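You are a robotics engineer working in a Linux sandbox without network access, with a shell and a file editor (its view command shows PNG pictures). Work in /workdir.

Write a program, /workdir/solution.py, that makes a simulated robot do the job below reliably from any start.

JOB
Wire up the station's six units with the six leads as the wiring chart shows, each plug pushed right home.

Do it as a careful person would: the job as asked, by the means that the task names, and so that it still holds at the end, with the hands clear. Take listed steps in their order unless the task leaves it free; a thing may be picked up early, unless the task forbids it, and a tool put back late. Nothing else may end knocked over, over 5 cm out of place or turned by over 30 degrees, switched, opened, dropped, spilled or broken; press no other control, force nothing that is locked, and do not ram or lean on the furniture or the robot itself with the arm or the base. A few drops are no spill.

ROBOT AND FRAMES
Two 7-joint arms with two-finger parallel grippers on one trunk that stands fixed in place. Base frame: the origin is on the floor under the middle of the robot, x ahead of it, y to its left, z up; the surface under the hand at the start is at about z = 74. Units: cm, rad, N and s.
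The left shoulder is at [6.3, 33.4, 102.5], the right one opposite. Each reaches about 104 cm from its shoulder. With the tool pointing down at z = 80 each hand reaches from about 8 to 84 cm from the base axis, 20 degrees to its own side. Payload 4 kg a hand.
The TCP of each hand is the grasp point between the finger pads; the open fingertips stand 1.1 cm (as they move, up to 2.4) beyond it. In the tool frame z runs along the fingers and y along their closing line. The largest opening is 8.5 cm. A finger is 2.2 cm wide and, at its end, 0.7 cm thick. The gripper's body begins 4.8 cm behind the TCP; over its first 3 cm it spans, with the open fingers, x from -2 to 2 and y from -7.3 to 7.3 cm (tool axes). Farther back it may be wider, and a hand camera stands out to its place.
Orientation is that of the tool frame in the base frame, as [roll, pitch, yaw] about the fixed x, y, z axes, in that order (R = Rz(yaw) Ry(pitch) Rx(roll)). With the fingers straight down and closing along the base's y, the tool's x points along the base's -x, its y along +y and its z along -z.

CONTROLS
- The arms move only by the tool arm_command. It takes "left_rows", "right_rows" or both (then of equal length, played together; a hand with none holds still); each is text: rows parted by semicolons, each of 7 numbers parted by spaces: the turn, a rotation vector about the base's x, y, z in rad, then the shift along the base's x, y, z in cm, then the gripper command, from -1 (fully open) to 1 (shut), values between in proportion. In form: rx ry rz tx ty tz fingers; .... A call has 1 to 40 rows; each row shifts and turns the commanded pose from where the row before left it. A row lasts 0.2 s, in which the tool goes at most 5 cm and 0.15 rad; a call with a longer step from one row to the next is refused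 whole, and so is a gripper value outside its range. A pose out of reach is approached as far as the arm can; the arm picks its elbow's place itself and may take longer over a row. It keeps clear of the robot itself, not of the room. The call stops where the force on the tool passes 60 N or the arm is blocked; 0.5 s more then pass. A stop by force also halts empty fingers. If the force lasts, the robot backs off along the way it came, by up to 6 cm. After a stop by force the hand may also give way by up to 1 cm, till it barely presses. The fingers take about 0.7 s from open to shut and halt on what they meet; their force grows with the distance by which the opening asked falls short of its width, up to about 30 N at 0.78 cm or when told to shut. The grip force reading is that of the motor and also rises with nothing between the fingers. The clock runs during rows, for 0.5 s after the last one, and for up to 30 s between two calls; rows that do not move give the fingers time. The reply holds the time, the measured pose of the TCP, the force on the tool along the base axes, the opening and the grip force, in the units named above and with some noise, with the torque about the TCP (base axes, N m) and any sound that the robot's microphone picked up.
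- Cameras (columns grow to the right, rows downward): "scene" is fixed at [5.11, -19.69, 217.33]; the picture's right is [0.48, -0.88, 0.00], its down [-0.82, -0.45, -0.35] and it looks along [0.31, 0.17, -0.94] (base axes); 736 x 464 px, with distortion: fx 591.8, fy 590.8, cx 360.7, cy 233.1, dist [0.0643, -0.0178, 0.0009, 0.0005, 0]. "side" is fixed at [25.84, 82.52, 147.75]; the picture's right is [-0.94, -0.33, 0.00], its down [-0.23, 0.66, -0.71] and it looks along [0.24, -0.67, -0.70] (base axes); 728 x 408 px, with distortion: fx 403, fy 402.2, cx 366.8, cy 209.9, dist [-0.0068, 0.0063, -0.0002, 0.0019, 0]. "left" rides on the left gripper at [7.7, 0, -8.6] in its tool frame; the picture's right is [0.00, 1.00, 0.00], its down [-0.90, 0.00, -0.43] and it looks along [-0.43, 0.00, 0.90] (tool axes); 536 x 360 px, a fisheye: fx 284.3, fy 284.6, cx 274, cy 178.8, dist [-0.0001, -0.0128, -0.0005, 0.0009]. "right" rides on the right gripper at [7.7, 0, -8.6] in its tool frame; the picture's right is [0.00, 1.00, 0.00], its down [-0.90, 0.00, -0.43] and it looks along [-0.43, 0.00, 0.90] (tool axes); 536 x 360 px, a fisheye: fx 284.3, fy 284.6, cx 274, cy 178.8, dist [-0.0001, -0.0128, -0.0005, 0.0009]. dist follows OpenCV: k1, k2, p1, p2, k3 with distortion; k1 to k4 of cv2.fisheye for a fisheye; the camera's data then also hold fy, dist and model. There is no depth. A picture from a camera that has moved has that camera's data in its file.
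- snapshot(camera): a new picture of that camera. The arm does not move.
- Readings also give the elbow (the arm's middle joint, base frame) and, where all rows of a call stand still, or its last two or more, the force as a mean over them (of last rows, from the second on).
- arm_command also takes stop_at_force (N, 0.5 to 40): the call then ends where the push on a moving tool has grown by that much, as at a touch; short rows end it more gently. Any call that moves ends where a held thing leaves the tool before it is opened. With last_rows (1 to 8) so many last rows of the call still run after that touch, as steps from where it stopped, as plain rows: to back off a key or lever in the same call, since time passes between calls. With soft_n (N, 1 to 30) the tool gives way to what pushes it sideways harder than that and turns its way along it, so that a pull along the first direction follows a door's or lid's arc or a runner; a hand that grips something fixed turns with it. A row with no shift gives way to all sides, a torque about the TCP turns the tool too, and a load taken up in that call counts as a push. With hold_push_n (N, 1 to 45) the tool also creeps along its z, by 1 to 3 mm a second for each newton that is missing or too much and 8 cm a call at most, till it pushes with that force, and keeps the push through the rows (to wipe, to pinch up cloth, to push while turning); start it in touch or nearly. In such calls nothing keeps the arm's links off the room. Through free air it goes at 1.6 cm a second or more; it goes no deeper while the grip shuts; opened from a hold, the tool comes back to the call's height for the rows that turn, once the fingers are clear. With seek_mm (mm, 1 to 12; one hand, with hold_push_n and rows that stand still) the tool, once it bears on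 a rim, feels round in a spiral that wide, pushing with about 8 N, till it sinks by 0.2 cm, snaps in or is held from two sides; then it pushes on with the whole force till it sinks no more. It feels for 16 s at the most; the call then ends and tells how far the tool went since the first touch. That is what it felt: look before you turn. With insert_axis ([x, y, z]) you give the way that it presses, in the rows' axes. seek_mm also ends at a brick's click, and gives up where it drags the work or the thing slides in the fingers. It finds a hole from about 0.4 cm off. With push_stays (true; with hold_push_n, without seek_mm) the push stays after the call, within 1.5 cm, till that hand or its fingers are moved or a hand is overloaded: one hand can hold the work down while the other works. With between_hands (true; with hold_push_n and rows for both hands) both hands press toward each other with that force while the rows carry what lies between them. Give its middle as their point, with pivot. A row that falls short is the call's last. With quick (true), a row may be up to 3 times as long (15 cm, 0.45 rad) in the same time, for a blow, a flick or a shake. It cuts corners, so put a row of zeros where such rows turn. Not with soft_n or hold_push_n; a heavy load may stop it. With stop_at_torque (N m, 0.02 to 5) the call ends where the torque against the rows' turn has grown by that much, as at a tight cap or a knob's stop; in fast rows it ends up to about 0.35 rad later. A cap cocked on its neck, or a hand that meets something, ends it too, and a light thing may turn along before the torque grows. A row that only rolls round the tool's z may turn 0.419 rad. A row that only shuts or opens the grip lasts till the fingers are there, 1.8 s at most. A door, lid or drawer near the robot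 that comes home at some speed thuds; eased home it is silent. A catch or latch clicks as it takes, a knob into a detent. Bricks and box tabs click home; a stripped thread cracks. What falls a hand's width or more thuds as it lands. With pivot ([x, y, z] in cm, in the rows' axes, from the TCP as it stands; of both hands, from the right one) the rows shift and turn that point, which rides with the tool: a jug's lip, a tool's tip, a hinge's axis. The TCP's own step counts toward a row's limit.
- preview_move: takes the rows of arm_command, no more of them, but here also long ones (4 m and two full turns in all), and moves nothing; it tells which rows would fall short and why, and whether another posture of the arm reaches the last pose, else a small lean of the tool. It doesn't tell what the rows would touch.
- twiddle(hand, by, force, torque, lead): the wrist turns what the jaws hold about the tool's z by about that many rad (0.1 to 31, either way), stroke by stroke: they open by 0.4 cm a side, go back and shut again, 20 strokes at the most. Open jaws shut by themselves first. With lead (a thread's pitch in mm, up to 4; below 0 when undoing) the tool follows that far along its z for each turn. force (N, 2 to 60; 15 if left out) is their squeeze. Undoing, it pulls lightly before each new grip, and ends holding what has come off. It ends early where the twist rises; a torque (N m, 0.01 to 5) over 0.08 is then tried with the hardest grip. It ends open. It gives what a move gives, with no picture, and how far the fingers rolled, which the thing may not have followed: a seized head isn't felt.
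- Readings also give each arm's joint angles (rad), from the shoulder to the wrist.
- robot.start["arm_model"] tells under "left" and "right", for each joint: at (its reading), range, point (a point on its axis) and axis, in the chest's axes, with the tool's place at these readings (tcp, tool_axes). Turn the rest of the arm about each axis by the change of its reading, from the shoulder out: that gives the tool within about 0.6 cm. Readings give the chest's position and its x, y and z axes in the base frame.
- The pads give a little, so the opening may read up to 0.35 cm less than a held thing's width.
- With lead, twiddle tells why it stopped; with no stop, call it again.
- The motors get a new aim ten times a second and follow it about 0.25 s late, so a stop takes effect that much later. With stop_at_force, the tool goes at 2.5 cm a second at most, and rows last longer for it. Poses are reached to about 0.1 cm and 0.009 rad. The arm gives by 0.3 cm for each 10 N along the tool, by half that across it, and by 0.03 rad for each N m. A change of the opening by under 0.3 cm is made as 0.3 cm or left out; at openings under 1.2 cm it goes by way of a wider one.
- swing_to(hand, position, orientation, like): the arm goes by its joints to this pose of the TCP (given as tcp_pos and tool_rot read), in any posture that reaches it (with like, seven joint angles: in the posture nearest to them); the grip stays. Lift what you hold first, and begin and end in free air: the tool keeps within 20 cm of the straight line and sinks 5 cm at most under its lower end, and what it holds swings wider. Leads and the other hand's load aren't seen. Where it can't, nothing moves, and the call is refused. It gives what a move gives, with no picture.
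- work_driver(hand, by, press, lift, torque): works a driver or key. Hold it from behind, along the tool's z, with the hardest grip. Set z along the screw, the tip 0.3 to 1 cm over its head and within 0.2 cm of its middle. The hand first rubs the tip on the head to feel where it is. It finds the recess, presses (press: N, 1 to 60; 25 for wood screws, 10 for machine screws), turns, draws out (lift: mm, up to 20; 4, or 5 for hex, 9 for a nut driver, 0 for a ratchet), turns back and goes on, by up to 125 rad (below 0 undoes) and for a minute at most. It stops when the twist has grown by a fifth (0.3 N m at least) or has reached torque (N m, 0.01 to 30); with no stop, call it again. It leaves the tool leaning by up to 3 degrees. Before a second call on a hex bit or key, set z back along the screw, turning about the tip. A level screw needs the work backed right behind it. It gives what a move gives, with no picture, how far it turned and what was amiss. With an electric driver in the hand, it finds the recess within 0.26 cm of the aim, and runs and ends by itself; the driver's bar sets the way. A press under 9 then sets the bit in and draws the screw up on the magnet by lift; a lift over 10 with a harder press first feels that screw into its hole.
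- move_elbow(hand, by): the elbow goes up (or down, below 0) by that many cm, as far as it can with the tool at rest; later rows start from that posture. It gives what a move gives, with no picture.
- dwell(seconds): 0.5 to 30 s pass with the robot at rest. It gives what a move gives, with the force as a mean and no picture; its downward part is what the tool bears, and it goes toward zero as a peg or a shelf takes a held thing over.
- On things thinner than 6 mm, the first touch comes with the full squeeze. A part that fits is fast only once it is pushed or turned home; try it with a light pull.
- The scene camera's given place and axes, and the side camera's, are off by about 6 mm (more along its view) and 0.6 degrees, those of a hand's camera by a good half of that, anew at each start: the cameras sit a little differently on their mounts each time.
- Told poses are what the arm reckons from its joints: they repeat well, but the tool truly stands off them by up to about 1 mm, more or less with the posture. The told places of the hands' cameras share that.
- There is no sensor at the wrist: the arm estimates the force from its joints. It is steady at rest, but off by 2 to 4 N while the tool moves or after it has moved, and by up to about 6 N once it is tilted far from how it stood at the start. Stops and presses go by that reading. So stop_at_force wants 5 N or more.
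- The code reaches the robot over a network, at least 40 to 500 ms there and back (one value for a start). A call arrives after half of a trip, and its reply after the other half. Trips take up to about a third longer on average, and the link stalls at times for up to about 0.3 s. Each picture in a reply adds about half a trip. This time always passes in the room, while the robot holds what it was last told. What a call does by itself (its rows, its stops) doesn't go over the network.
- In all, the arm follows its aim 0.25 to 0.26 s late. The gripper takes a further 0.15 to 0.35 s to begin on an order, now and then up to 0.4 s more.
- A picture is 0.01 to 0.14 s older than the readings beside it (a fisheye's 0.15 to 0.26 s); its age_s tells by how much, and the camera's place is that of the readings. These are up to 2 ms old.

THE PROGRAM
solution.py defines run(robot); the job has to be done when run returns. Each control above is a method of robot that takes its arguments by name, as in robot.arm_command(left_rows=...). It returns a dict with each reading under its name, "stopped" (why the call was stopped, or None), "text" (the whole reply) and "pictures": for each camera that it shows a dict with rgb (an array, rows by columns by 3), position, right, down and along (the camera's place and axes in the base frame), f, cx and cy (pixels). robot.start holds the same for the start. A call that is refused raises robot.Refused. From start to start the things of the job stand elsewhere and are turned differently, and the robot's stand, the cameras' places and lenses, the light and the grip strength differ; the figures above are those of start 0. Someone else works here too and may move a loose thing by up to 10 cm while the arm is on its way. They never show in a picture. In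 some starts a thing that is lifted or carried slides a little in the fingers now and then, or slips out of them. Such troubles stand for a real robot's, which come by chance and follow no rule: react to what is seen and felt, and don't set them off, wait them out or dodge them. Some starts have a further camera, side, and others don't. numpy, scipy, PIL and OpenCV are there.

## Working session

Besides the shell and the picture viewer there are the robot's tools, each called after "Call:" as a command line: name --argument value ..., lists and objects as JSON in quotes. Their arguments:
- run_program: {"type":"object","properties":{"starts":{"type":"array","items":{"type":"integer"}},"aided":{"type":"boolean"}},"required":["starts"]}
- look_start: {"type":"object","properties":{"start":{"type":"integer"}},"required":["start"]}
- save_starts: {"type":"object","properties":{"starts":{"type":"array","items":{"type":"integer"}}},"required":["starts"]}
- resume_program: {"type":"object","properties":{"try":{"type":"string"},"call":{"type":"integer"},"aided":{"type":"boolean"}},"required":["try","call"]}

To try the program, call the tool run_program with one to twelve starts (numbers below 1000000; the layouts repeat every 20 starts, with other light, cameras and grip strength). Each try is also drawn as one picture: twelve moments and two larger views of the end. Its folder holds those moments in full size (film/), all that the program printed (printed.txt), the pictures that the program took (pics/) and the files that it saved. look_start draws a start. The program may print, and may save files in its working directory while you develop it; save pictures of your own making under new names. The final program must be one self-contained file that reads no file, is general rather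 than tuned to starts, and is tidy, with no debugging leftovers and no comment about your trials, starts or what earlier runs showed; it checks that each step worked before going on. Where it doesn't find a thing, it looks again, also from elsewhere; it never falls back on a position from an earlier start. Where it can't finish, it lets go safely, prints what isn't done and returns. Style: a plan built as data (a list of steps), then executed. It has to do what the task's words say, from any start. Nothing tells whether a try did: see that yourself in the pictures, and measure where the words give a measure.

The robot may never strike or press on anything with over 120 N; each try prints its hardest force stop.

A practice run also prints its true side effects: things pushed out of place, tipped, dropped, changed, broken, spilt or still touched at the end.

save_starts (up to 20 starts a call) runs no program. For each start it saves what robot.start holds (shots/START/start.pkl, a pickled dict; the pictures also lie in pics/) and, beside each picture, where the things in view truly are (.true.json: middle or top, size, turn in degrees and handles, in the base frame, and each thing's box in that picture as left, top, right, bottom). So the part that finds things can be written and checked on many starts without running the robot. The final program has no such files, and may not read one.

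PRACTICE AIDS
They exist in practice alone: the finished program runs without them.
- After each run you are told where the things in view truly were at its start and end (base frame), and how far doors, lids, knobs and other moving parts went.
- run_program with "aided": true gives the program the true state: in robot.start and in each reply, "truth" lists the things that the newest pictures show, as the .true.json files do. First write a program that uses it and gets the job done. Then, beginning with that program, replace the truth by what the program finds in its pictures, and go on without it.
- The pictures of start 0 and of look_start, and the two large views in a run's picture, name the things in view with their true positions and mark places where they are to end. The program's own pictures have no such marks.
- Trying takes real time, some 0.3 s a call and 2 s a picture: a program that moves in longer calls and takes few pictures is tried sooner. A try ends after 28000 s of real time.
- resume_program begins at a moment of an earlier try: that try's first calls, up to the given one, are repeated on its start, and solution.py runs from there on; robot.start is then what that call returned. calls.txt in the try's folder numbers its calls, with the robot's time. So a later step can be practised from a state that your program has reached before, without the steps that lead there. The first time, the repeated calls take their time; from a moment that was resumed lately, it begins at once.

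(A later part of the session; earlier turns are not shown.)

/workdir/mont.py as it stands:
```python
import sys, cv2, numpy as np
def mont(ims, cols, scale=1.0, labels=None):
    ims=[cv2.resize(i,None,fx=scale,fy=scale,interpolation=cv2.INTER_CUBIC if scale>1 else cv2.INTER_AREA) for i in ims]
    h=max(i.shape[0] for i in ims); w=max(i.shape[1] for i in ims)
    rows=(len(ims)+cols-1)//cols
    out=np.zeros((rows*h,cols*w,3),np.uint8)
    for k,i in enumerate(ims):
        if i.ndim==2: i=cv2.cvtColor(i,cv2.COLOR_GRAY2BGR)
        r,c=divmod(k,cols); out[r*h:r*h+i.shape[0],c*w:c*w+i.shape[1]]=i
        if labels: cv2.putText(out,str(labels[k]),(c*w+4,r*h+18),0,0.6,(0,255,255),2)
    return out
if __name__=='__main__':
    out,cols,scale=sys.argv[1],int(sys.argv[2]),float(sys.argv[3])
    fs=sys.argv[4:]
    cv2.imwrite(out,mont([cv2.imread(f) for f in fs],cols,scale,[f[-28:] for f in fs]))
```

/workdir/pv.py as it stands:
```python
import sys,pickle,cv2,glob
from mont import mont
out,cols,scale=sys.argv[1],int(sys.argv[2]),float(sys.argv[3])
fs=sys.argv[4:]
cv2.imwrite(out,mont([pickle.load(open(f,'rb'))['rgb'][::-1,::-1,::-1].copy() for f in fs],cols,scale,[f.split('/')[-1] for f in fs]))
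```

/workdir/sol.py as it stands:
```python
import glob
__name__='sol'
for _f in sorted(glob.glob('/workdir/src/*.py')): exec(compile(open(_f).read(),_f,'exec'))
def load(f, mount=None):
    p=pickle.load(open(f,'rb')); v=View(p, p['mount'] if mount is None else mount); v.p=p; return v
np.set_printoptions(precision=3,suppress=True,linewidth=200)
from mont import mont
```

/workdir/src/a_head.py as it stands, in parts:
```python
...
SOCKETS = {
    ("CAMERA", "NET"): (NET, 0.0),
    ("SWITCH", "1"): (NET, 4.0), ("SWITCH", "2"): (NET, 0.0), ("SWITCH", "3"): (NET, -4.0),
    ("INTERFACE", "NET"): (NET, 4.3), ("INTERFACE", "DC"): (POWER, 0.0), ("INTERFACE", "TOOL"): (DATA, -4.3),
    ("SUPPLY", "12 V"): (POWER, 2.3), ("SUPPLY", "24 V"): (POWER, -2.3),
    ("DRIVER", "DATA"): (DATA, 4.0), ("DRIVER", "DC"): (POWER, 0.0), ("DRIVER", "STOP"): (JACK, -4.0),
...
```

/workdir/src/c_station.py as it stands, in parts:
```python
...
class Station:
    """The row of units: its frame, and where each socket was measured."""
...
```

View /workdir/v/a.png

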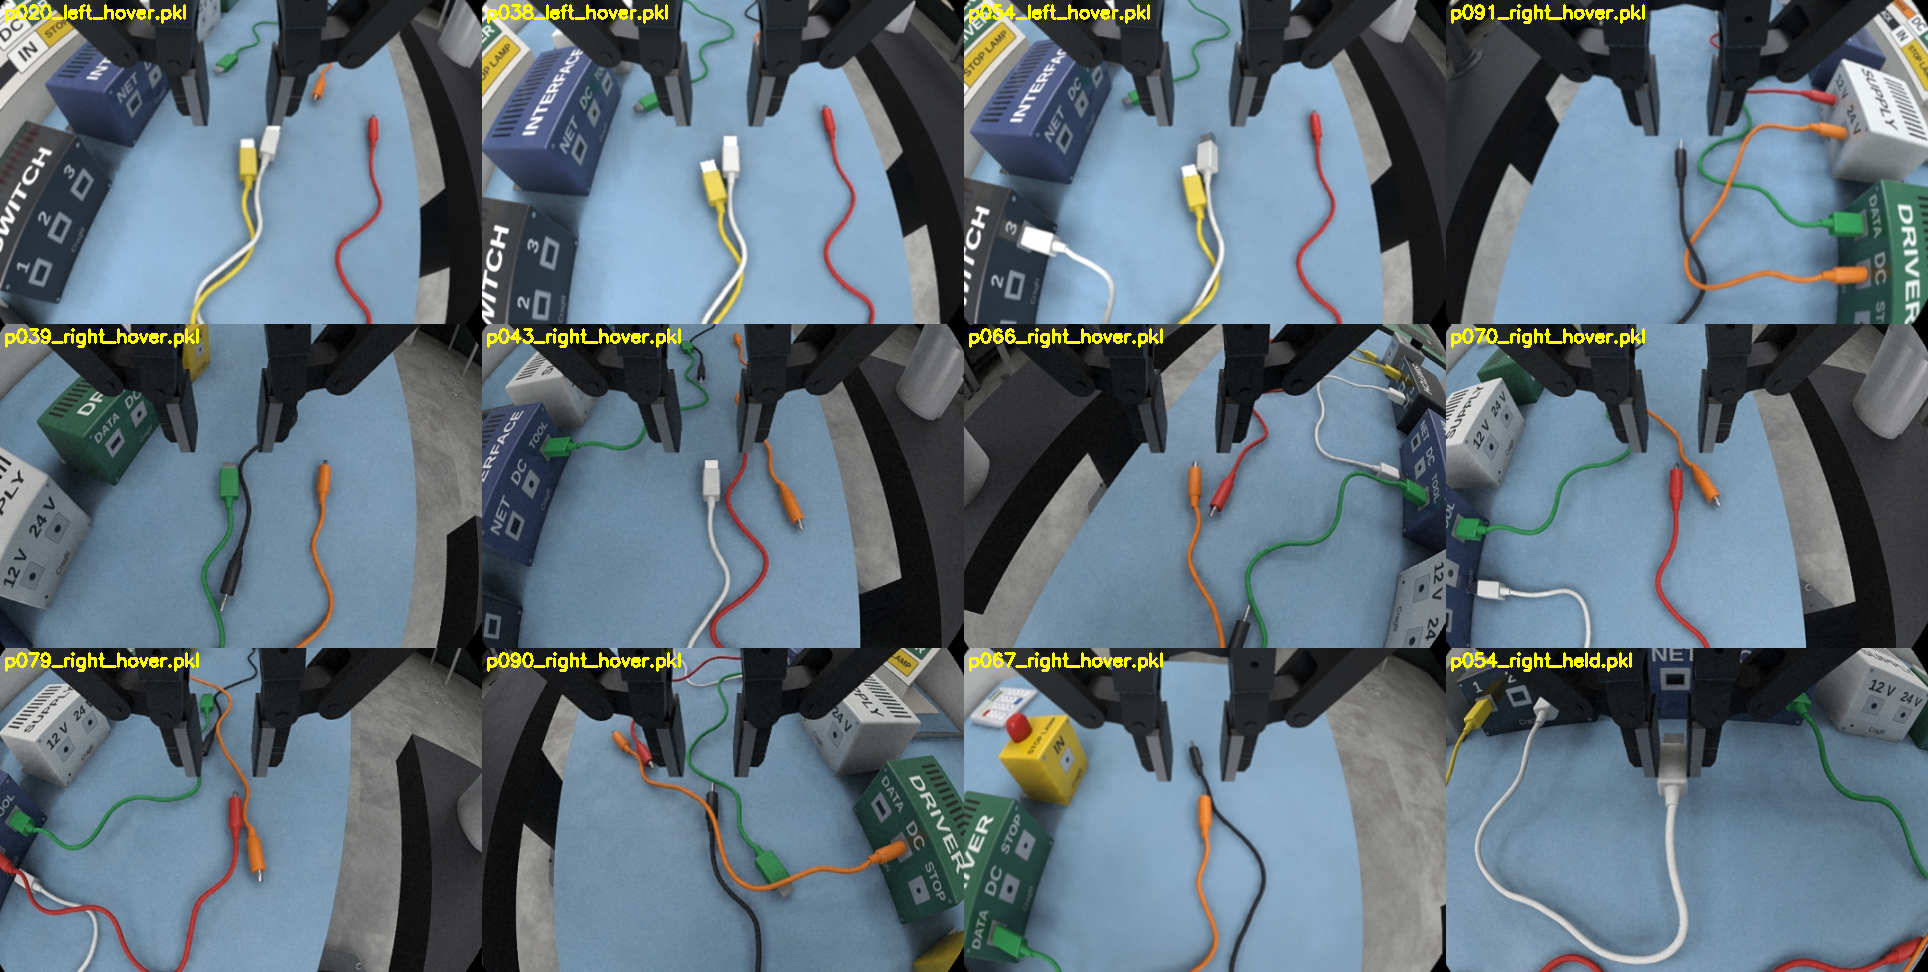

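View /workdir/v/b.png

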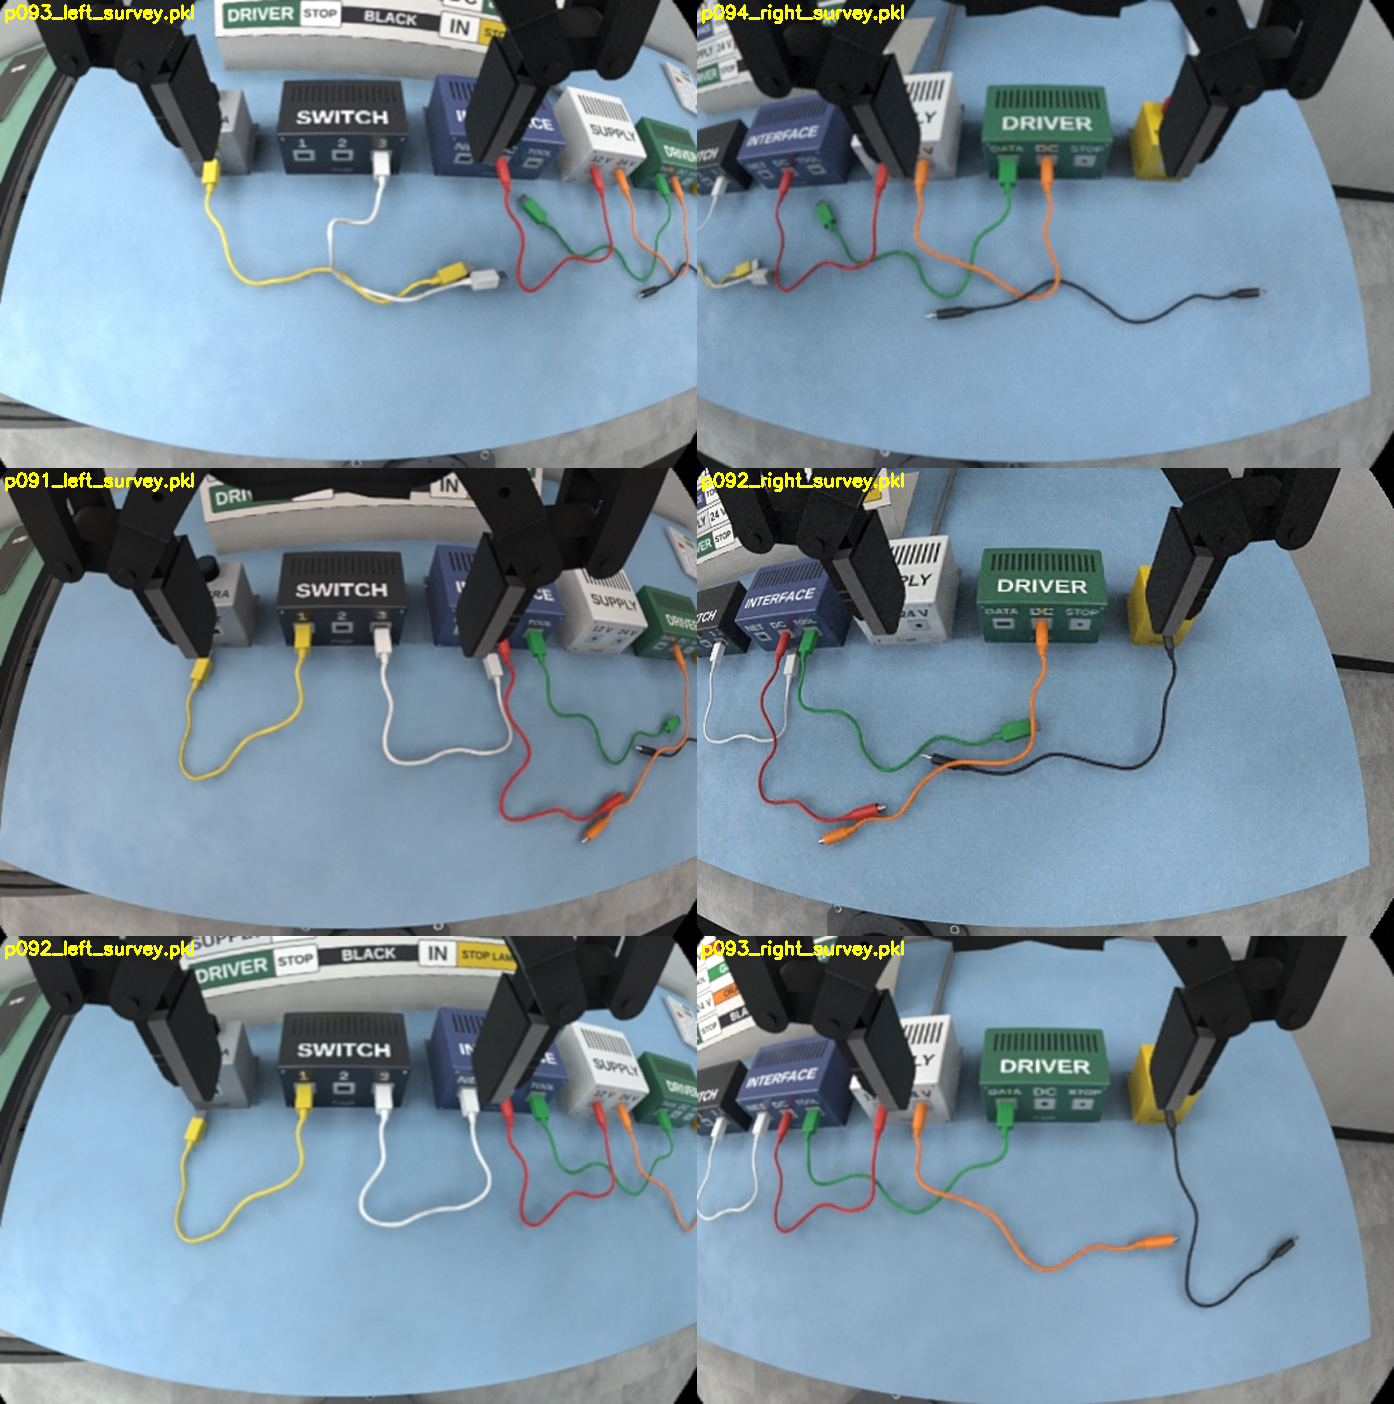

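```bash
cd /workdir; grep -h -B1 -A1 "force on the tool changed" runs/006_start{2,4,9}/trace.txt | cut -c1-215; grep -h "stop_at_force" runs/006_start9/trace.txt | cut -c1-215 | head -5;  python3 pv.py v/a.png 3 1.0 runs/006_start2/p0{40,41}* runs/006_start4/p0{20,21}* runs/006_start9/p02[01]*
```

```text
t=192.2 left n=3 d=[-0.0, -0.0, 0.0, -0.28, 2.88, -8.76] o=2.90  -> [42.22, 39.07, 78.27] [-3.14, 0.122, -1.461] F [1.1, 0.3, -0.7] T [0.01, 0.21, 0.2] w 2.87 gf 0.0 J [-0.3, 0.6, -0.3, 2.1, -2.5, -0.5, -2.2] []
t=193.8 left n=4 d=[0.0, 0.0, -0.0, 0.0, 0.0, -1.5] o=2.90 {'stop_at_force': 8} -> [42.19, 39.09, 77.84] [-3.14, 0.122, -1.461] F [1.2, 0.1, 2.0] T [0.04, 0.16, 0.16] w 2.87 gf 0.1 J [-0.3, 0.6, -0.3, 2.1, -2.5, -0.
t=195.2 left n=1 d=[0.0, 0.0, 0.0, 0.0, 0.0, 0.0] o=0.00  -> [42.2, 39.05, 77.87] [-3.14, 0.121, -1.461] F [-1.3, 0.2, 4.0] T [-0.09, 0.01, 0.17] w 0.00 gf 16.2 J [-0.3, 0.6, -0.3, 2.1, -2.5, -0.5, -2.2] []
--
t=413.9 right n=3 d=[0.0, 0.0, -0.0, -0.53, 2.8, -8.6] o=1.90  -> [42.0, -17.57, 78.23] [3.135, 0.11, -1.377] F [-0.8, -1.2, -1.1] T [0.1, 0.04, 0.0] w 1.88 gf 0.1 J [-0.4, 1.1, -1.3, 2.0, -1.9, -1.1, 0.3] []
t=415.7 right n=4 d=[0.0, 0.0, 0.0, 0.0, 0.0, -1.5] o=1.90 {'stop_at_force': 8} -> [42.0, -17.66, 77.3] [3.135, 0.11, -1.377] F [-0.8, -0.7, -1.5] T [0.13, 0.07, 0.04] w 1.88 gf 0.1 J [-0.4, 1.1, -1.3, 2.0, -1.9, -1
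t=417.1 right n=1 d=[0.0, 0.0, 0.0, 0.0, 0.0, 0.0] o=0.00  -> [42.07, -17.66, 77.48] [3.136, 0.11, -1.377] F [-0.4, -3.5, 2.8] T [0.4, 0.06, -0.01] w 0.00 gf 16.0 J [-0.4, 1.1, -1.3, 2.0, -1.9, -1.0, 0.3] []
--
t=86.3 left n=3 d=[-0.0, 0.0, -0.01, 0.81, -2.78, -8.76] o=2.90  -> [46.72, -2.66, 78.35] [-3.14, 0.131, 1.869] F [-1.7, -1.2, 0.0] T [0.1, -0.29, -0.04] w 2.85 gf 0.2 J [0.1, 1.1, -1.0, 1.6, -2.1, -0.9, -0.2] []
t=87.7 left n=4 d=[-0.0, 0.0, 0.0, 0.0, 0.0, -1.5] o=2.90 {'stop_at_force': 8} -> [46.77, -2.66, 77.93] [-3.138, 0.129, 1.869] F [-0.8, -0.2, 0.9] T [0.04, 0.02, 0.02] w 2.89 gf 0.3 J [0.1, 1.1, -1.0, 1.6, -2.1, -0.
t=89.0 left n=1 d=[0.0, 0.0, 0.0, 0.0, 0.0, 0.0] o=0.00  -> [46.76, -2.66, 77.93] [-3.138, 0.129, 1.869] F [-0.7, -0.1, 0.2] T [0.1, -0.02, 0.13] w 0.00 gf 29.8 J [0.1, 1.1, -1.0, 1.6, -2.1, -0.9, -0.2] []
--
t=210.9 right n=3 d=[-0.0, -0.0, 0.0, 1.33, -2.55, -8.76] o=2.30  -> [40.91, -14.29, 78.01] [-3.14, 0.108, 2.038] F [-1.2, 0.7, -0.3] T [-0.11, -0.14, 0.2] w 2.26 gf 0.2 J [0.1, 0.7, -0.6, 2.0, -2.3, -0.7, -2.4] []
t=212.2 right n=4 d=[0.0, -0.0, 0.0, 0.0, 0.0, -1.5] o=2.30 {'stop_at_force': 8} -> [40.9, -14.17, 77.65] [3.14, 0.108, 2.039] F [-0.1, 0.3, 0.2] T [0.04, 0.1, 0.05] w 2.26 gf 0.1 J [0.2, 0.7, -0.6, 2.0, -2.3, -0.7,
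t=213.4 right n=1 d=[0.0, 0.0, 0.0, 0.0, 0.0, 0.0] o=0.00  -> [40.9, -14.17, 77.67] [3.14, 0.108, 2.039] F [-0.5, -0.2, 0.5] T [0.02, 0.05, 0.05] w 1.48 gf 37.2 J [0.2, 0.7, -0.6, 2.0, -2.3, -0.7, -2.5] []
--
t=75.9 left n=3 d=[0.0, -0.0, -0.01, 1.04, -2.68, -8.76] o=2.90  -> [57.68, -1.68, 78.49] [-3.138, 0.138, 1.949] F [-1.9, 0.6, 2.1] T [-0.05, -0.04, 0.03] w 2.89 gf 0.1 J [0.1, 1.2, -1.0, 1.3, -2.2, -1.1, 0.1] []
t=77.3 left n=4 d=[-0.0, 0.0, -0.0, 0.0, 0.0, -1.5] o=2.90 {'stop_at_force': 8} -> [57.69, -1.67, 77.91] [-3.136, 0.136, 1.949] F [-1.0, 1.0, 2.2] T [-0.2, 0.07, 0.15] w 2.89 gf 0.2 J [0.1, 1.2, -1.0, 1.3, -2.2, -1.
t=78.7 left n=1 d=[0.0, 0.0, 0.0, 0.0, 0.0, 0.0] o=0.00  -> [57.69, -1.67, 77.9] [-3.136, 0.136, 1.949] F [-1.4, -0.7, 1.0] T [-0.08, -0.08, 0.01] w 0.00 gf 20.6 J [0.1, 1.2, -1.0, 1.3, -2.2, -1.1, 0.1] []
t=46.9 left n=4 d=[0.0, -0.0, 0.0, 0.0, 0.0, -1.5] o=2.90 {'stop_at_force': 8} -> [60.17, 23.0, 76.61] [-3.142, 0.098, -1.641] F [-0.2, -0.3, 2.1] T [-0.07, 0.11, -0.17] w 2.93 gf 0.0 J [0.0, 0.9, -0.4, 1.4, -2.6, -
t=77.3 left n=4 d=[-0.0, 0.0, -0.0, 0.0, 0.0, -1.5] o=2.90 {'stop_at_force': 8} -> [57.69, -1.67, 77.91] [-3.136, 0.136, 1.949] F [-1.0, 1.0, 2.2] T [-0.2, 0.07, 0.15] w 2.89 gf 0.2 J [0.1, 1.2, -1.0, 1.3, -2.2, -1.
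t=93.7 left n=4 d=[-0.0, 0.0, 0.0, 0.0, -0.0, -1.5] o=2.90 {'stop_at_force': 8} -> [55.55, -1.99, 76.67] [-3.14, 0.098, 1.922] F [0.0, -1.8, 2.4] T [0.13, 0.04, 0.06] w 2.89 gf 0.2 J [0.2, 1.2, -0.9, 1.3, -2.2, -1.0
t=122.0 right n=4 d=[-0.0, -0.0, 0.0, 0.0, 0.0, -1.5] o=3.10 {'stop_at_force': 8} -> [57.12, -26.25, 76.67] [3.14, 0.091, -1.414] F [-0.5, 0.1, 1.8] T [-0.04, -0.04, 0.01] w 3.12 gf 0.1 J [-0.5, 1.2, -1.2, 1.6, -2.1
t=149.1 right n=4 d=[0.0, -0.0, -0.0, 0.0, 0.0, -1.5] o=3.10 {'stop_at_force': 8} -> [54.14, -38.35, 76.49] [3.142, 0.092, 1.73] F [0.4, 0.5, 3.3] T [-0.02, -0.01, -0.05] w 3.12 gf 0.1 J [-0.3, 0.8, -0.4, 1.7, -2.6,
```

View /workdir/v/a.png

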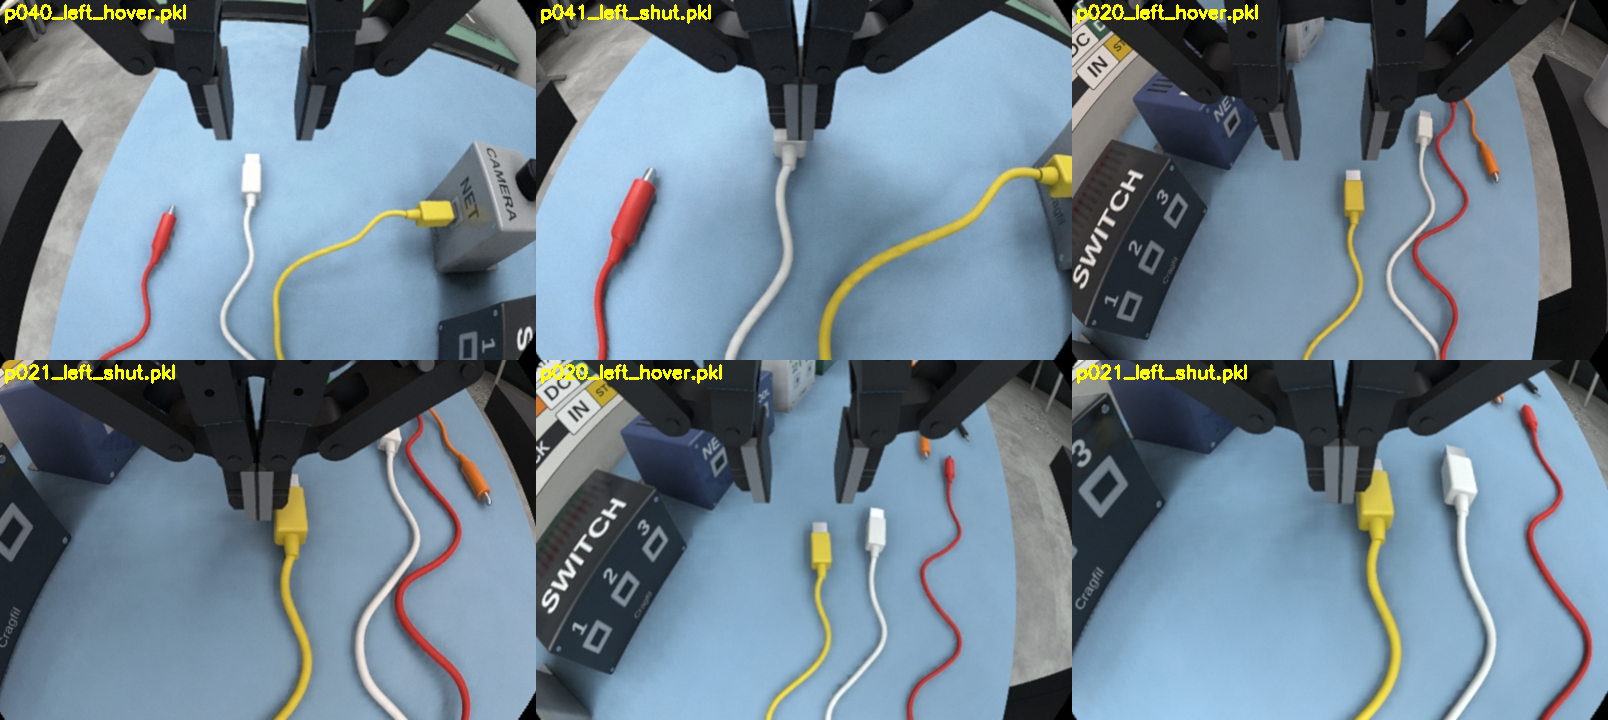

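```bash
cd /workdir; grep -h -B14 -A8 "force on the tool changed" runs/006_start9/trace.txt | grep -v "^t=[0-9.]* right" | sed 's/F \[.*gf [0-9.]*//' | cut -c1-215;  grep -h -B14  "force on the tool changed" runs/006_start2/trace.txt | head -16| grep -v "^t=[0-9.]* right" | sed 's/F \[.*gf [0-9.]*//' | cut -c1-215; grep -h "^t=4[4-9]\|^t=[56]" runs/006_start9/trace.txt | grep -v "^t=[0-9.]* right" | sed 's/T \[.*gf [0-9.]*//' | cut -c1-170
```

```text
   picture p017_left_survey.pkl
   picture p018_right_survey.pkl
## yellow [([-10.7, 13.8, 0.7], np.float64(-1.17), np.float64(0.88))]
t=72.6 left n=9 d=[-0.03, -0.04, -1.17, 7.16, -17.19, -11.93] o=2.90  -> [60.66, -9.47, 89.42] [-3.129, 0.033, 1.974]  J [0.5, 1.2, -1.0, 0.5, -2.3, -1.6, 0.3] []
   picture p019_left_over.pkl
  over 0.93 err own [-0.26  0.42 -0.  ] yaw 0.00 pitch est 0.00 true tilt 90 ft [74.0, 75.4] size [1.5, 1.4, 5.1]
t=74.3 left n=3 d=[-0.09, -0.04, -0.02, -3.95, 10.53, -2.2] o=2.90  -> [56.61, 1.07, 87.25] [-3.134, 0.134, 1.958]  J [0.0, 1.0, -1.1, 1.3, -2.3, -1.2, 0.1] []
   picture p020_left_hover.pkl
  flat 0.88 err own [-0.27  0.36 -0.  ] yaw -0.00 pitch est 0.00 true tilt 90 ft [74.0, 75.4] size [1.5, 1.4, 5.1]
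  free 0.88 err own [-0.28  0.35 -0.07] yaw -0.01 pitch est -0.05 true tilt 90 ft [74.0, 75.4] size [1.5, 1.4, 5.1]
  grasp left ('SWITCH', '1') cost 0.00 lean 0.0 open 2.9
t=75.9 left n=3 d=[0.0, -0.0, -0.01, 1.04, -2.68, -8.76] o=2.90  -> [57.68, -1.68, 78.49] [-3.138, 0.138, 1.949]  J [0.1, 1.2, -1.0, 1.3, -2.2, -1.1, 0.1] []
t=77.3 left n=4 d=[-0.0, 0.0, -0.0, 0.0, 0.0, -1.5] o=2.90 {'stop_at_force': 8} -> [57.69, -1.67, 77.91] [-3.136, 0.136, 1.949]  J [0.1, 1.2, -1.0, 1.3, -2.2, -1.1, 0.1] ["stopped in row 4 (left hand): the force on 
t=78.7 left n=1 d=[0.0, 0.0, 0.0, 0.0, 0.0, 0.0] o=0.00  -> [57.69, -1.67, 77.9] [-3.136, 0.136, 1.949]  J [0.1, 1.2, -1.0, 1.3, -2.2, -1.1, 0.1] []
   picture p021_left_shut.pkl
  BAD WIDTH
t=80.2 left n=1 d=[0.0, 0.0, 0.0, 0.0, 0.0, 0.0] o=2.90  -> [57.69, -1.67, 77.91] [-3.137, 0.138, 1.949]  J [0.1, 1.2, -1.0, 1.3, -2.2, -1.1, 0.1] []
t=81.5 left n=3 d=[0.04, 0.01, 0.0, -1.52, 0.0, 10.73] o=2.90  -> [56.14, -1.7, 88.64] [-3.142, 0.101, 1.947]  J [0.1, 1.0, -1.0, 1.2, -2.3, -1.3, 0.1] []
t=84.1 left n=10 d=[0.09, 0.13, 1.19, -4.25, 9.33, 12.39] o=8.50  -> [51.91, 7.65, 101.08] [-3.142, -0.046, -3.14]  J [0.1, 0.7, -0.9, 1.2, -2.6, -1.5, -0.9] []
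   picture p022_left_survey.pkl
  free 0.92 err own [-0.25  0.04  0.13] yaw -0.00 pitch est 0.08 true tilt 90 ft [74.0, 75.4] size [1.5, 1.4, 5.1]
  no grasp {'cord': 110, 'seat': 52}
t=183.1 left n=13 d=[0.12, 0.12, 1.55, -1.81, 10.79, 14.13] o=2.90  -> [42.91, 22.59, 101.08] [3.138, -0.026, -3.135]  J [-0.5, 0.4, -1.0, 1.7, -2.8, -1.3, -0.7] []
t=187.3 left n=13 d=[0.04, -0.04, 1.64, -1.41, 25.4, -11.93] o=2.90  -> [41.44, 47.88, 89.24] [-3.14, 0.027, -1.493]  J [-0.8, 0.4, -0.5, 1.9, -2.8, -0.8, -1.6] []
   picture p039_left_over.pkl
  over 0.91 err own [-0.01 -0.13 -0.  ] yaw -0.00 pitch est 0.00 true tilt 90 ft [74.0, 75.4] size [1.5, 1.4, 5.1]
t=190.1 left n=3 d=[0.1, 0.01, 0.03, 1.02, -11.75, -2.2] o=2.90  -> [42.46, 36.22, 87.0] [-3.138, 0.122, -1.461]  J [-0.3, 0.4, -0.4, 2.0, -2.7, -0.8, -2.1] []
   picture p040_left_hover.pkl
  flat 0.89 err own [-0.   -0.13 -0.  ] yaw -0.00 pitch est 0.00 true tilt 90 ft [74.0, 75.4] size [1.5, 1.4, 5.1]
  free 0.9 err own [ 0.01 -0.14  0.24] yaw -0.01 pitch est 0.13 true tilt 90 ft [74.0, 75.4] size [1.5, 1.4, 5.1]
  grasp left ('SWITCH', '3') cost 0.00 lean 0.0 open 2.9
t=192.2 left n=3 d=[-0.0, -0.0, 0.0, -0.28, 2.88, -8.76] o=2.90  -> [42.22, 39.07, 78.27] [-3.14, 0.122, -1.461]  J [-0.3, 0.6, -0.3, 2.1, -2.5, -0.5, -2.2] []
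t=193.8 left n=4 d=[0.0, 0.0, -0.0, 0.0, 0.0, -1.5] o=2.90 {'stop_at_force': 8} -> [42.19, 39.09, 77.84] [-3.14, 0.122, -1.461]  J [-0.3, 0.6, -0.3, 2.1, -2.5, -0.5, -2.2] ["stopped in row 4 (left hand): the force o
--
t=44.1 left n=3 d=[0.1, -0.01, 0.05, -1.13, -11.48, -2.2] o=2.90  -> [59.97, 20.1, 86.94] [-3.14, 0.105, -1.637] F [0.2, 0.0, 1.4]  J [0.1, 0.8, -0.4, 1.3, -2.7, -1.1, -2
t=45.6 left n=3 d=[0.0, -0.0, 0.0, 0.24, 2.95, -8.76] o=2.90  -> [60.22, 23.01, 78.2] [-3.142, 0.098, -1.641] F [-1.9, -0.9, 0.6]  J [0.0, 0.9, -0.4, 1.4, -2.6, -0.9, -2.
t=46.9 left n=4 d=[0.0, -0.0, 0.0, 0.0, 0.0, -1.5] o=2.90 {'stop_at_force': 8} -> [60.17, 23.0, 76.61] [-3.142, 0.098, -1.641] F [-0.2, -0.3, 2.1]  J [0.0, 0.9, -0.4, 1.4
t=48.1 left n=1 d=[0.0, 0.0, 0.0, 0.0, 0.0, 0.0] o=0.00  -> [60.17, 23.0, 76.74] [-3.142, 0.098, -1.641] F [-0.7, -0.7, 1.9]  J [0.0, 0.9, -0.4, 1.4, -2.6, -0.9, -2.1] []
t=52.8 left n=20 d=[0.0, -0.0, -1.5, -1.54, -1.2, 3.32] o=0.00  -> [58.54, 21.88, 79.97] [-3.142, 0.102, 3.14] F [-2.3, 1.0, 0.8]  J [-0.2, 0.9, -0.8, 1.6, -2.3, -0.9, -0
t=54.5 left n=4 d=[0.0, -0.0, 0.0, 4.55, -0.0, 0.0] o=0.00  -> [63.14, 21.78, 80.02] [-3.142, 0.102, 3.14] F [-2.8, -1.7, 1.3]  J [-0.2, 1.0, -0.8, 1.4, -2.3, -1.0, -0.8]
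t=55.2 left n=1 d=[0.0, -0.0, -0.0, 0.35, -0.0, 0.0] o=0.00  -> [63.38, 21.89, 80.01] [3.139, 0.098, -3.142] F [-4.4, -1.2, 1.0]  J [-0.2, 1.0, -0.8, 1.4, -2.3, -1.0, -0.
t=56.0 left n=1 d=[-0.0, -0.0, 0.0, 0.15, -0.0, 0.0] o=0.00  -> [63.38, 21.88, 80.01] [3.14, 0.094, -3.141] F [-8.2, -0.8, 2.4]  J [-0.2, 1.0, -0.8, 1.4, -2.3, -1.0, -0.8
t=56.8 left n=1 d=[0.0, -0.0, 0.0, 0.15, -0.0, 0.0] o=0.00  -> [63.39, 21.87, 80.0] [3.138, 0.093, -3.142] F [-10.4, -0.4, 3.1]  J [-0.2, 1.0, -0.8, 1.4, -2.3, -1.0, -0.8
t=57.5 left n=1 d=[-0.0, -0.0, 0.0, 0.15, -0.0, 0.0] o=0.00  -> [63.39, 21.85, 79.99] [3.138, 0.091, -3.142] F [-12.5, 0.0, 3.6]  J [-0.2, 1.0, -0.8, 1.4, -2.3, -1.0, -0.
t=58.3 left n=1 d=[-0.0, -0.0, 0.0, 0.15, -0.0, 0.0] o=0.00  -> [63.4, 21.86, 80.0] [3.138, 0.087, 3.142] F [-16.5, -0.1, 5.0]  J [-0.2, 1.0, -0.8, 1.4, -2.3, -1.0, -0.7]
t=59.0 left n=1 d=[-0.0, -0.0, 0.0, 0.15, -0.0, 0.0] o=0.00  -> [63.4, 21.85, 80.0] [3.136, 0.086, 3.142] F [-18.2, 0.3, 5.4]  J [-0.2, 1.0, -0.8, 1.4, -2.3, -1.0, -0.7] 
t=59.8 left n=1 d=[-0.0, -0.0, 0.0, 0.15, -0.0, 0.0] o=0.00  -> [63.42, 21.84, 80.0] [3.136, 0.08, -3.141] F [-21.4, 0.7, 6.4]  J [-0.2, 1.0, -0.8, 1.4, -2.4, -1.0, -0.7]
t=60.6 left n=1 d=[-0.0, -0.0, 0.0, 0.15, -0.0, 0.0] o=0.00  -> [63.44, 21.83, 79.95] [3.135, 0.079, -3.141] F [-22.9, 1.1, 7.0]  J [-0.2, 1.0, -0.8, 1.4, -2.4, -1.0, -0.
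t=61.3 left n=1 d=[0.0, -0.0, 0.0, 0.15, -0.0, 0.0] o=0.00  -> [63.48, 21.83, 79.91] [3.136, 0.071, -3.142] F [-25.8, 1.0, 6.1]  J [-0.2, 1.0, -0.8, 1.4, -2.4, -1.0, -0.7
t=62.1 left n=1 d=[-0.0, -0.0, 0.0, 0.15, -0.0, 0.0] o=0.00  -> [63.54, 21.82, 79.8] [3.136, 0.069, -3.142] F [-27.9, 1.2, 6.3]  J [-0.2, 1.0, -0.8, 1.4, -2.4, -1.0, -0.7
t=62.9 left n=1 d=[-0.0, -0.0, 0.0, 0.15, -0.0, 0.0] o=0.00  -> [63.56, 21.83, 79.78] [3.136, 0.066, -3.141] F [-28.6, 1.2, 6.0]  J [-0.2, 1.0, -0.8, 1.4, -2.4, -1.0, -0.
t=63.6 left n=1 d=[-0.0, -0.0, 0.0, 0.15, -0.0, 0.0] o=0.00  -> [63.65, 21.82, 79.68] [3.135, 0.063, 3.141] F [-29.5, 1.6, 4.3]  J [-0.2, 1.0, -0.8, 1.3, -2.4, -1.0, -0.7
t=65.4 left n=1 d=[0.0, 0.0, 0.0, 0.0, 0.0, 0.0] o=2.50  -> [63.66, 21.79, 79.68] [3.137, 0.065, -3.142] F [-2.3, -1.0, 1.2]  J [-0.2, 1.0, -0.8, 1.3, -2.4, -1.0, -0.7] [
t=67.3 left n=6 d=[-0.01, 0.06, -0.0, 5.75, 0.03, 10.74] o=2.50  -> [70.91, 21.83, 90.77] [-3.134, 0.033, 3.14] F [-2.0, -0.4, 1.5]  J [-0.1, 1.0, -0.8, 0.8, -2.4, -1.5, 
t=69.7 left n=7 d=[0.0, 0.05, 0.0, -17.47, -14.19, 10.61] o=8.50  -> [53.35, 7.64, 101.5] [-3.135, -0.012, -3.14] F [0.4, 1.4, 0.7]  J [0.1, 0.7, -0.9, 1.1, -2.6, -1.5, -
```

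```bash
cd /workdir
cat > t9.py <<'EOF'
exec(open('sol.py').read())
import sys
for d in sorted(glob.glob(sys.argv[1]+'_start*')):
    o,yaw,so=pickle.load(open(d+'/station.pk','rb'))
    x0=51.8+5*round((o[0]-51.8)/5); y0=-1.5+5*round((o[1]+1.5)/5)
    T=Station(x0,y0,0)
    e=np.array([so[n]-T.sockets[n] for n in SOCKETS])
    print(d); print(e.T.round(2))
EOF
python3 t9.py runs/006; python3 pv.py v/a.png 4 0.9 runs/006_start14/p0{15,29,43,71,85,70}* runs/006_start2/p0{15,33}* runs/006_start14/p0{16,23,37,86}*
```

```text
runs/006_start14
[[-0.12 -0.14 -0.13 -0.13 -0.12 -0.13 -0.14 -0.15 -0.13 -0.12 -0.12 -0.12 -0.13]
 [-0.01 -0.   -0.02 -0.02 -0.03 -0.04 -0.05 -0.01  0.    0.01  0.02  0.03  0.04]
 [ 0.   -0.   -0.03 -0.03 -0.03 -0.01  0.01  0.03  0.02 -0.   -0.01 -0.    0.01]]
runs/006_start2
[[ 0.01  0.01  0.02  0.02  0.02  0.01  0.02  0.01  0.02  0.01  0.01  0.02  0.02]
 [ 0.14  0.12  0.1   0.1   0.08  0.06  0.07  0.06  0.07  0.07  0.08  0.08  0.09]
 [-0.01 -0.01 -0.02 -0.02 -0.01  0.01 -0.    0.    0.01  0.01  0.02  0.01  0.  ]]
runs/006_start4
[[-0.06 -0.05 -0.05 -0.04 -0.03 -0.01  0.02  0.04  0.05  0.02  0.01  0.02  0.01]
 [-0.06 -0.05 -0.04 -0.04 -0.    0.    0.01 -0.03 -0.06 -0.07 -0.08 -0.09 -0.11]
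 [-0.02 -0.02 -0.01  0.    0.03  0.03  0.01 -0.01 -0.    0.    0.   -0.01 -0.02]]
runs/006_start9
[[-0.   -0.03 -0.03 -0.03 -0.05 -0.06 -0.09 -0.09 -0.08 -0.05 -0.06 -0.07 -0.09]
 [ 0.35  0.29  0.26  0.24  0.21  0.18  0.13  0.11  0.1   0.06  0.04  0.03  0.  ]
 [ 0.02  0.01 -0.02 -0.03 -0.03 -0.01  0.01  0.01  0.01 -0.01 -0.01  0.    0.01]]
```

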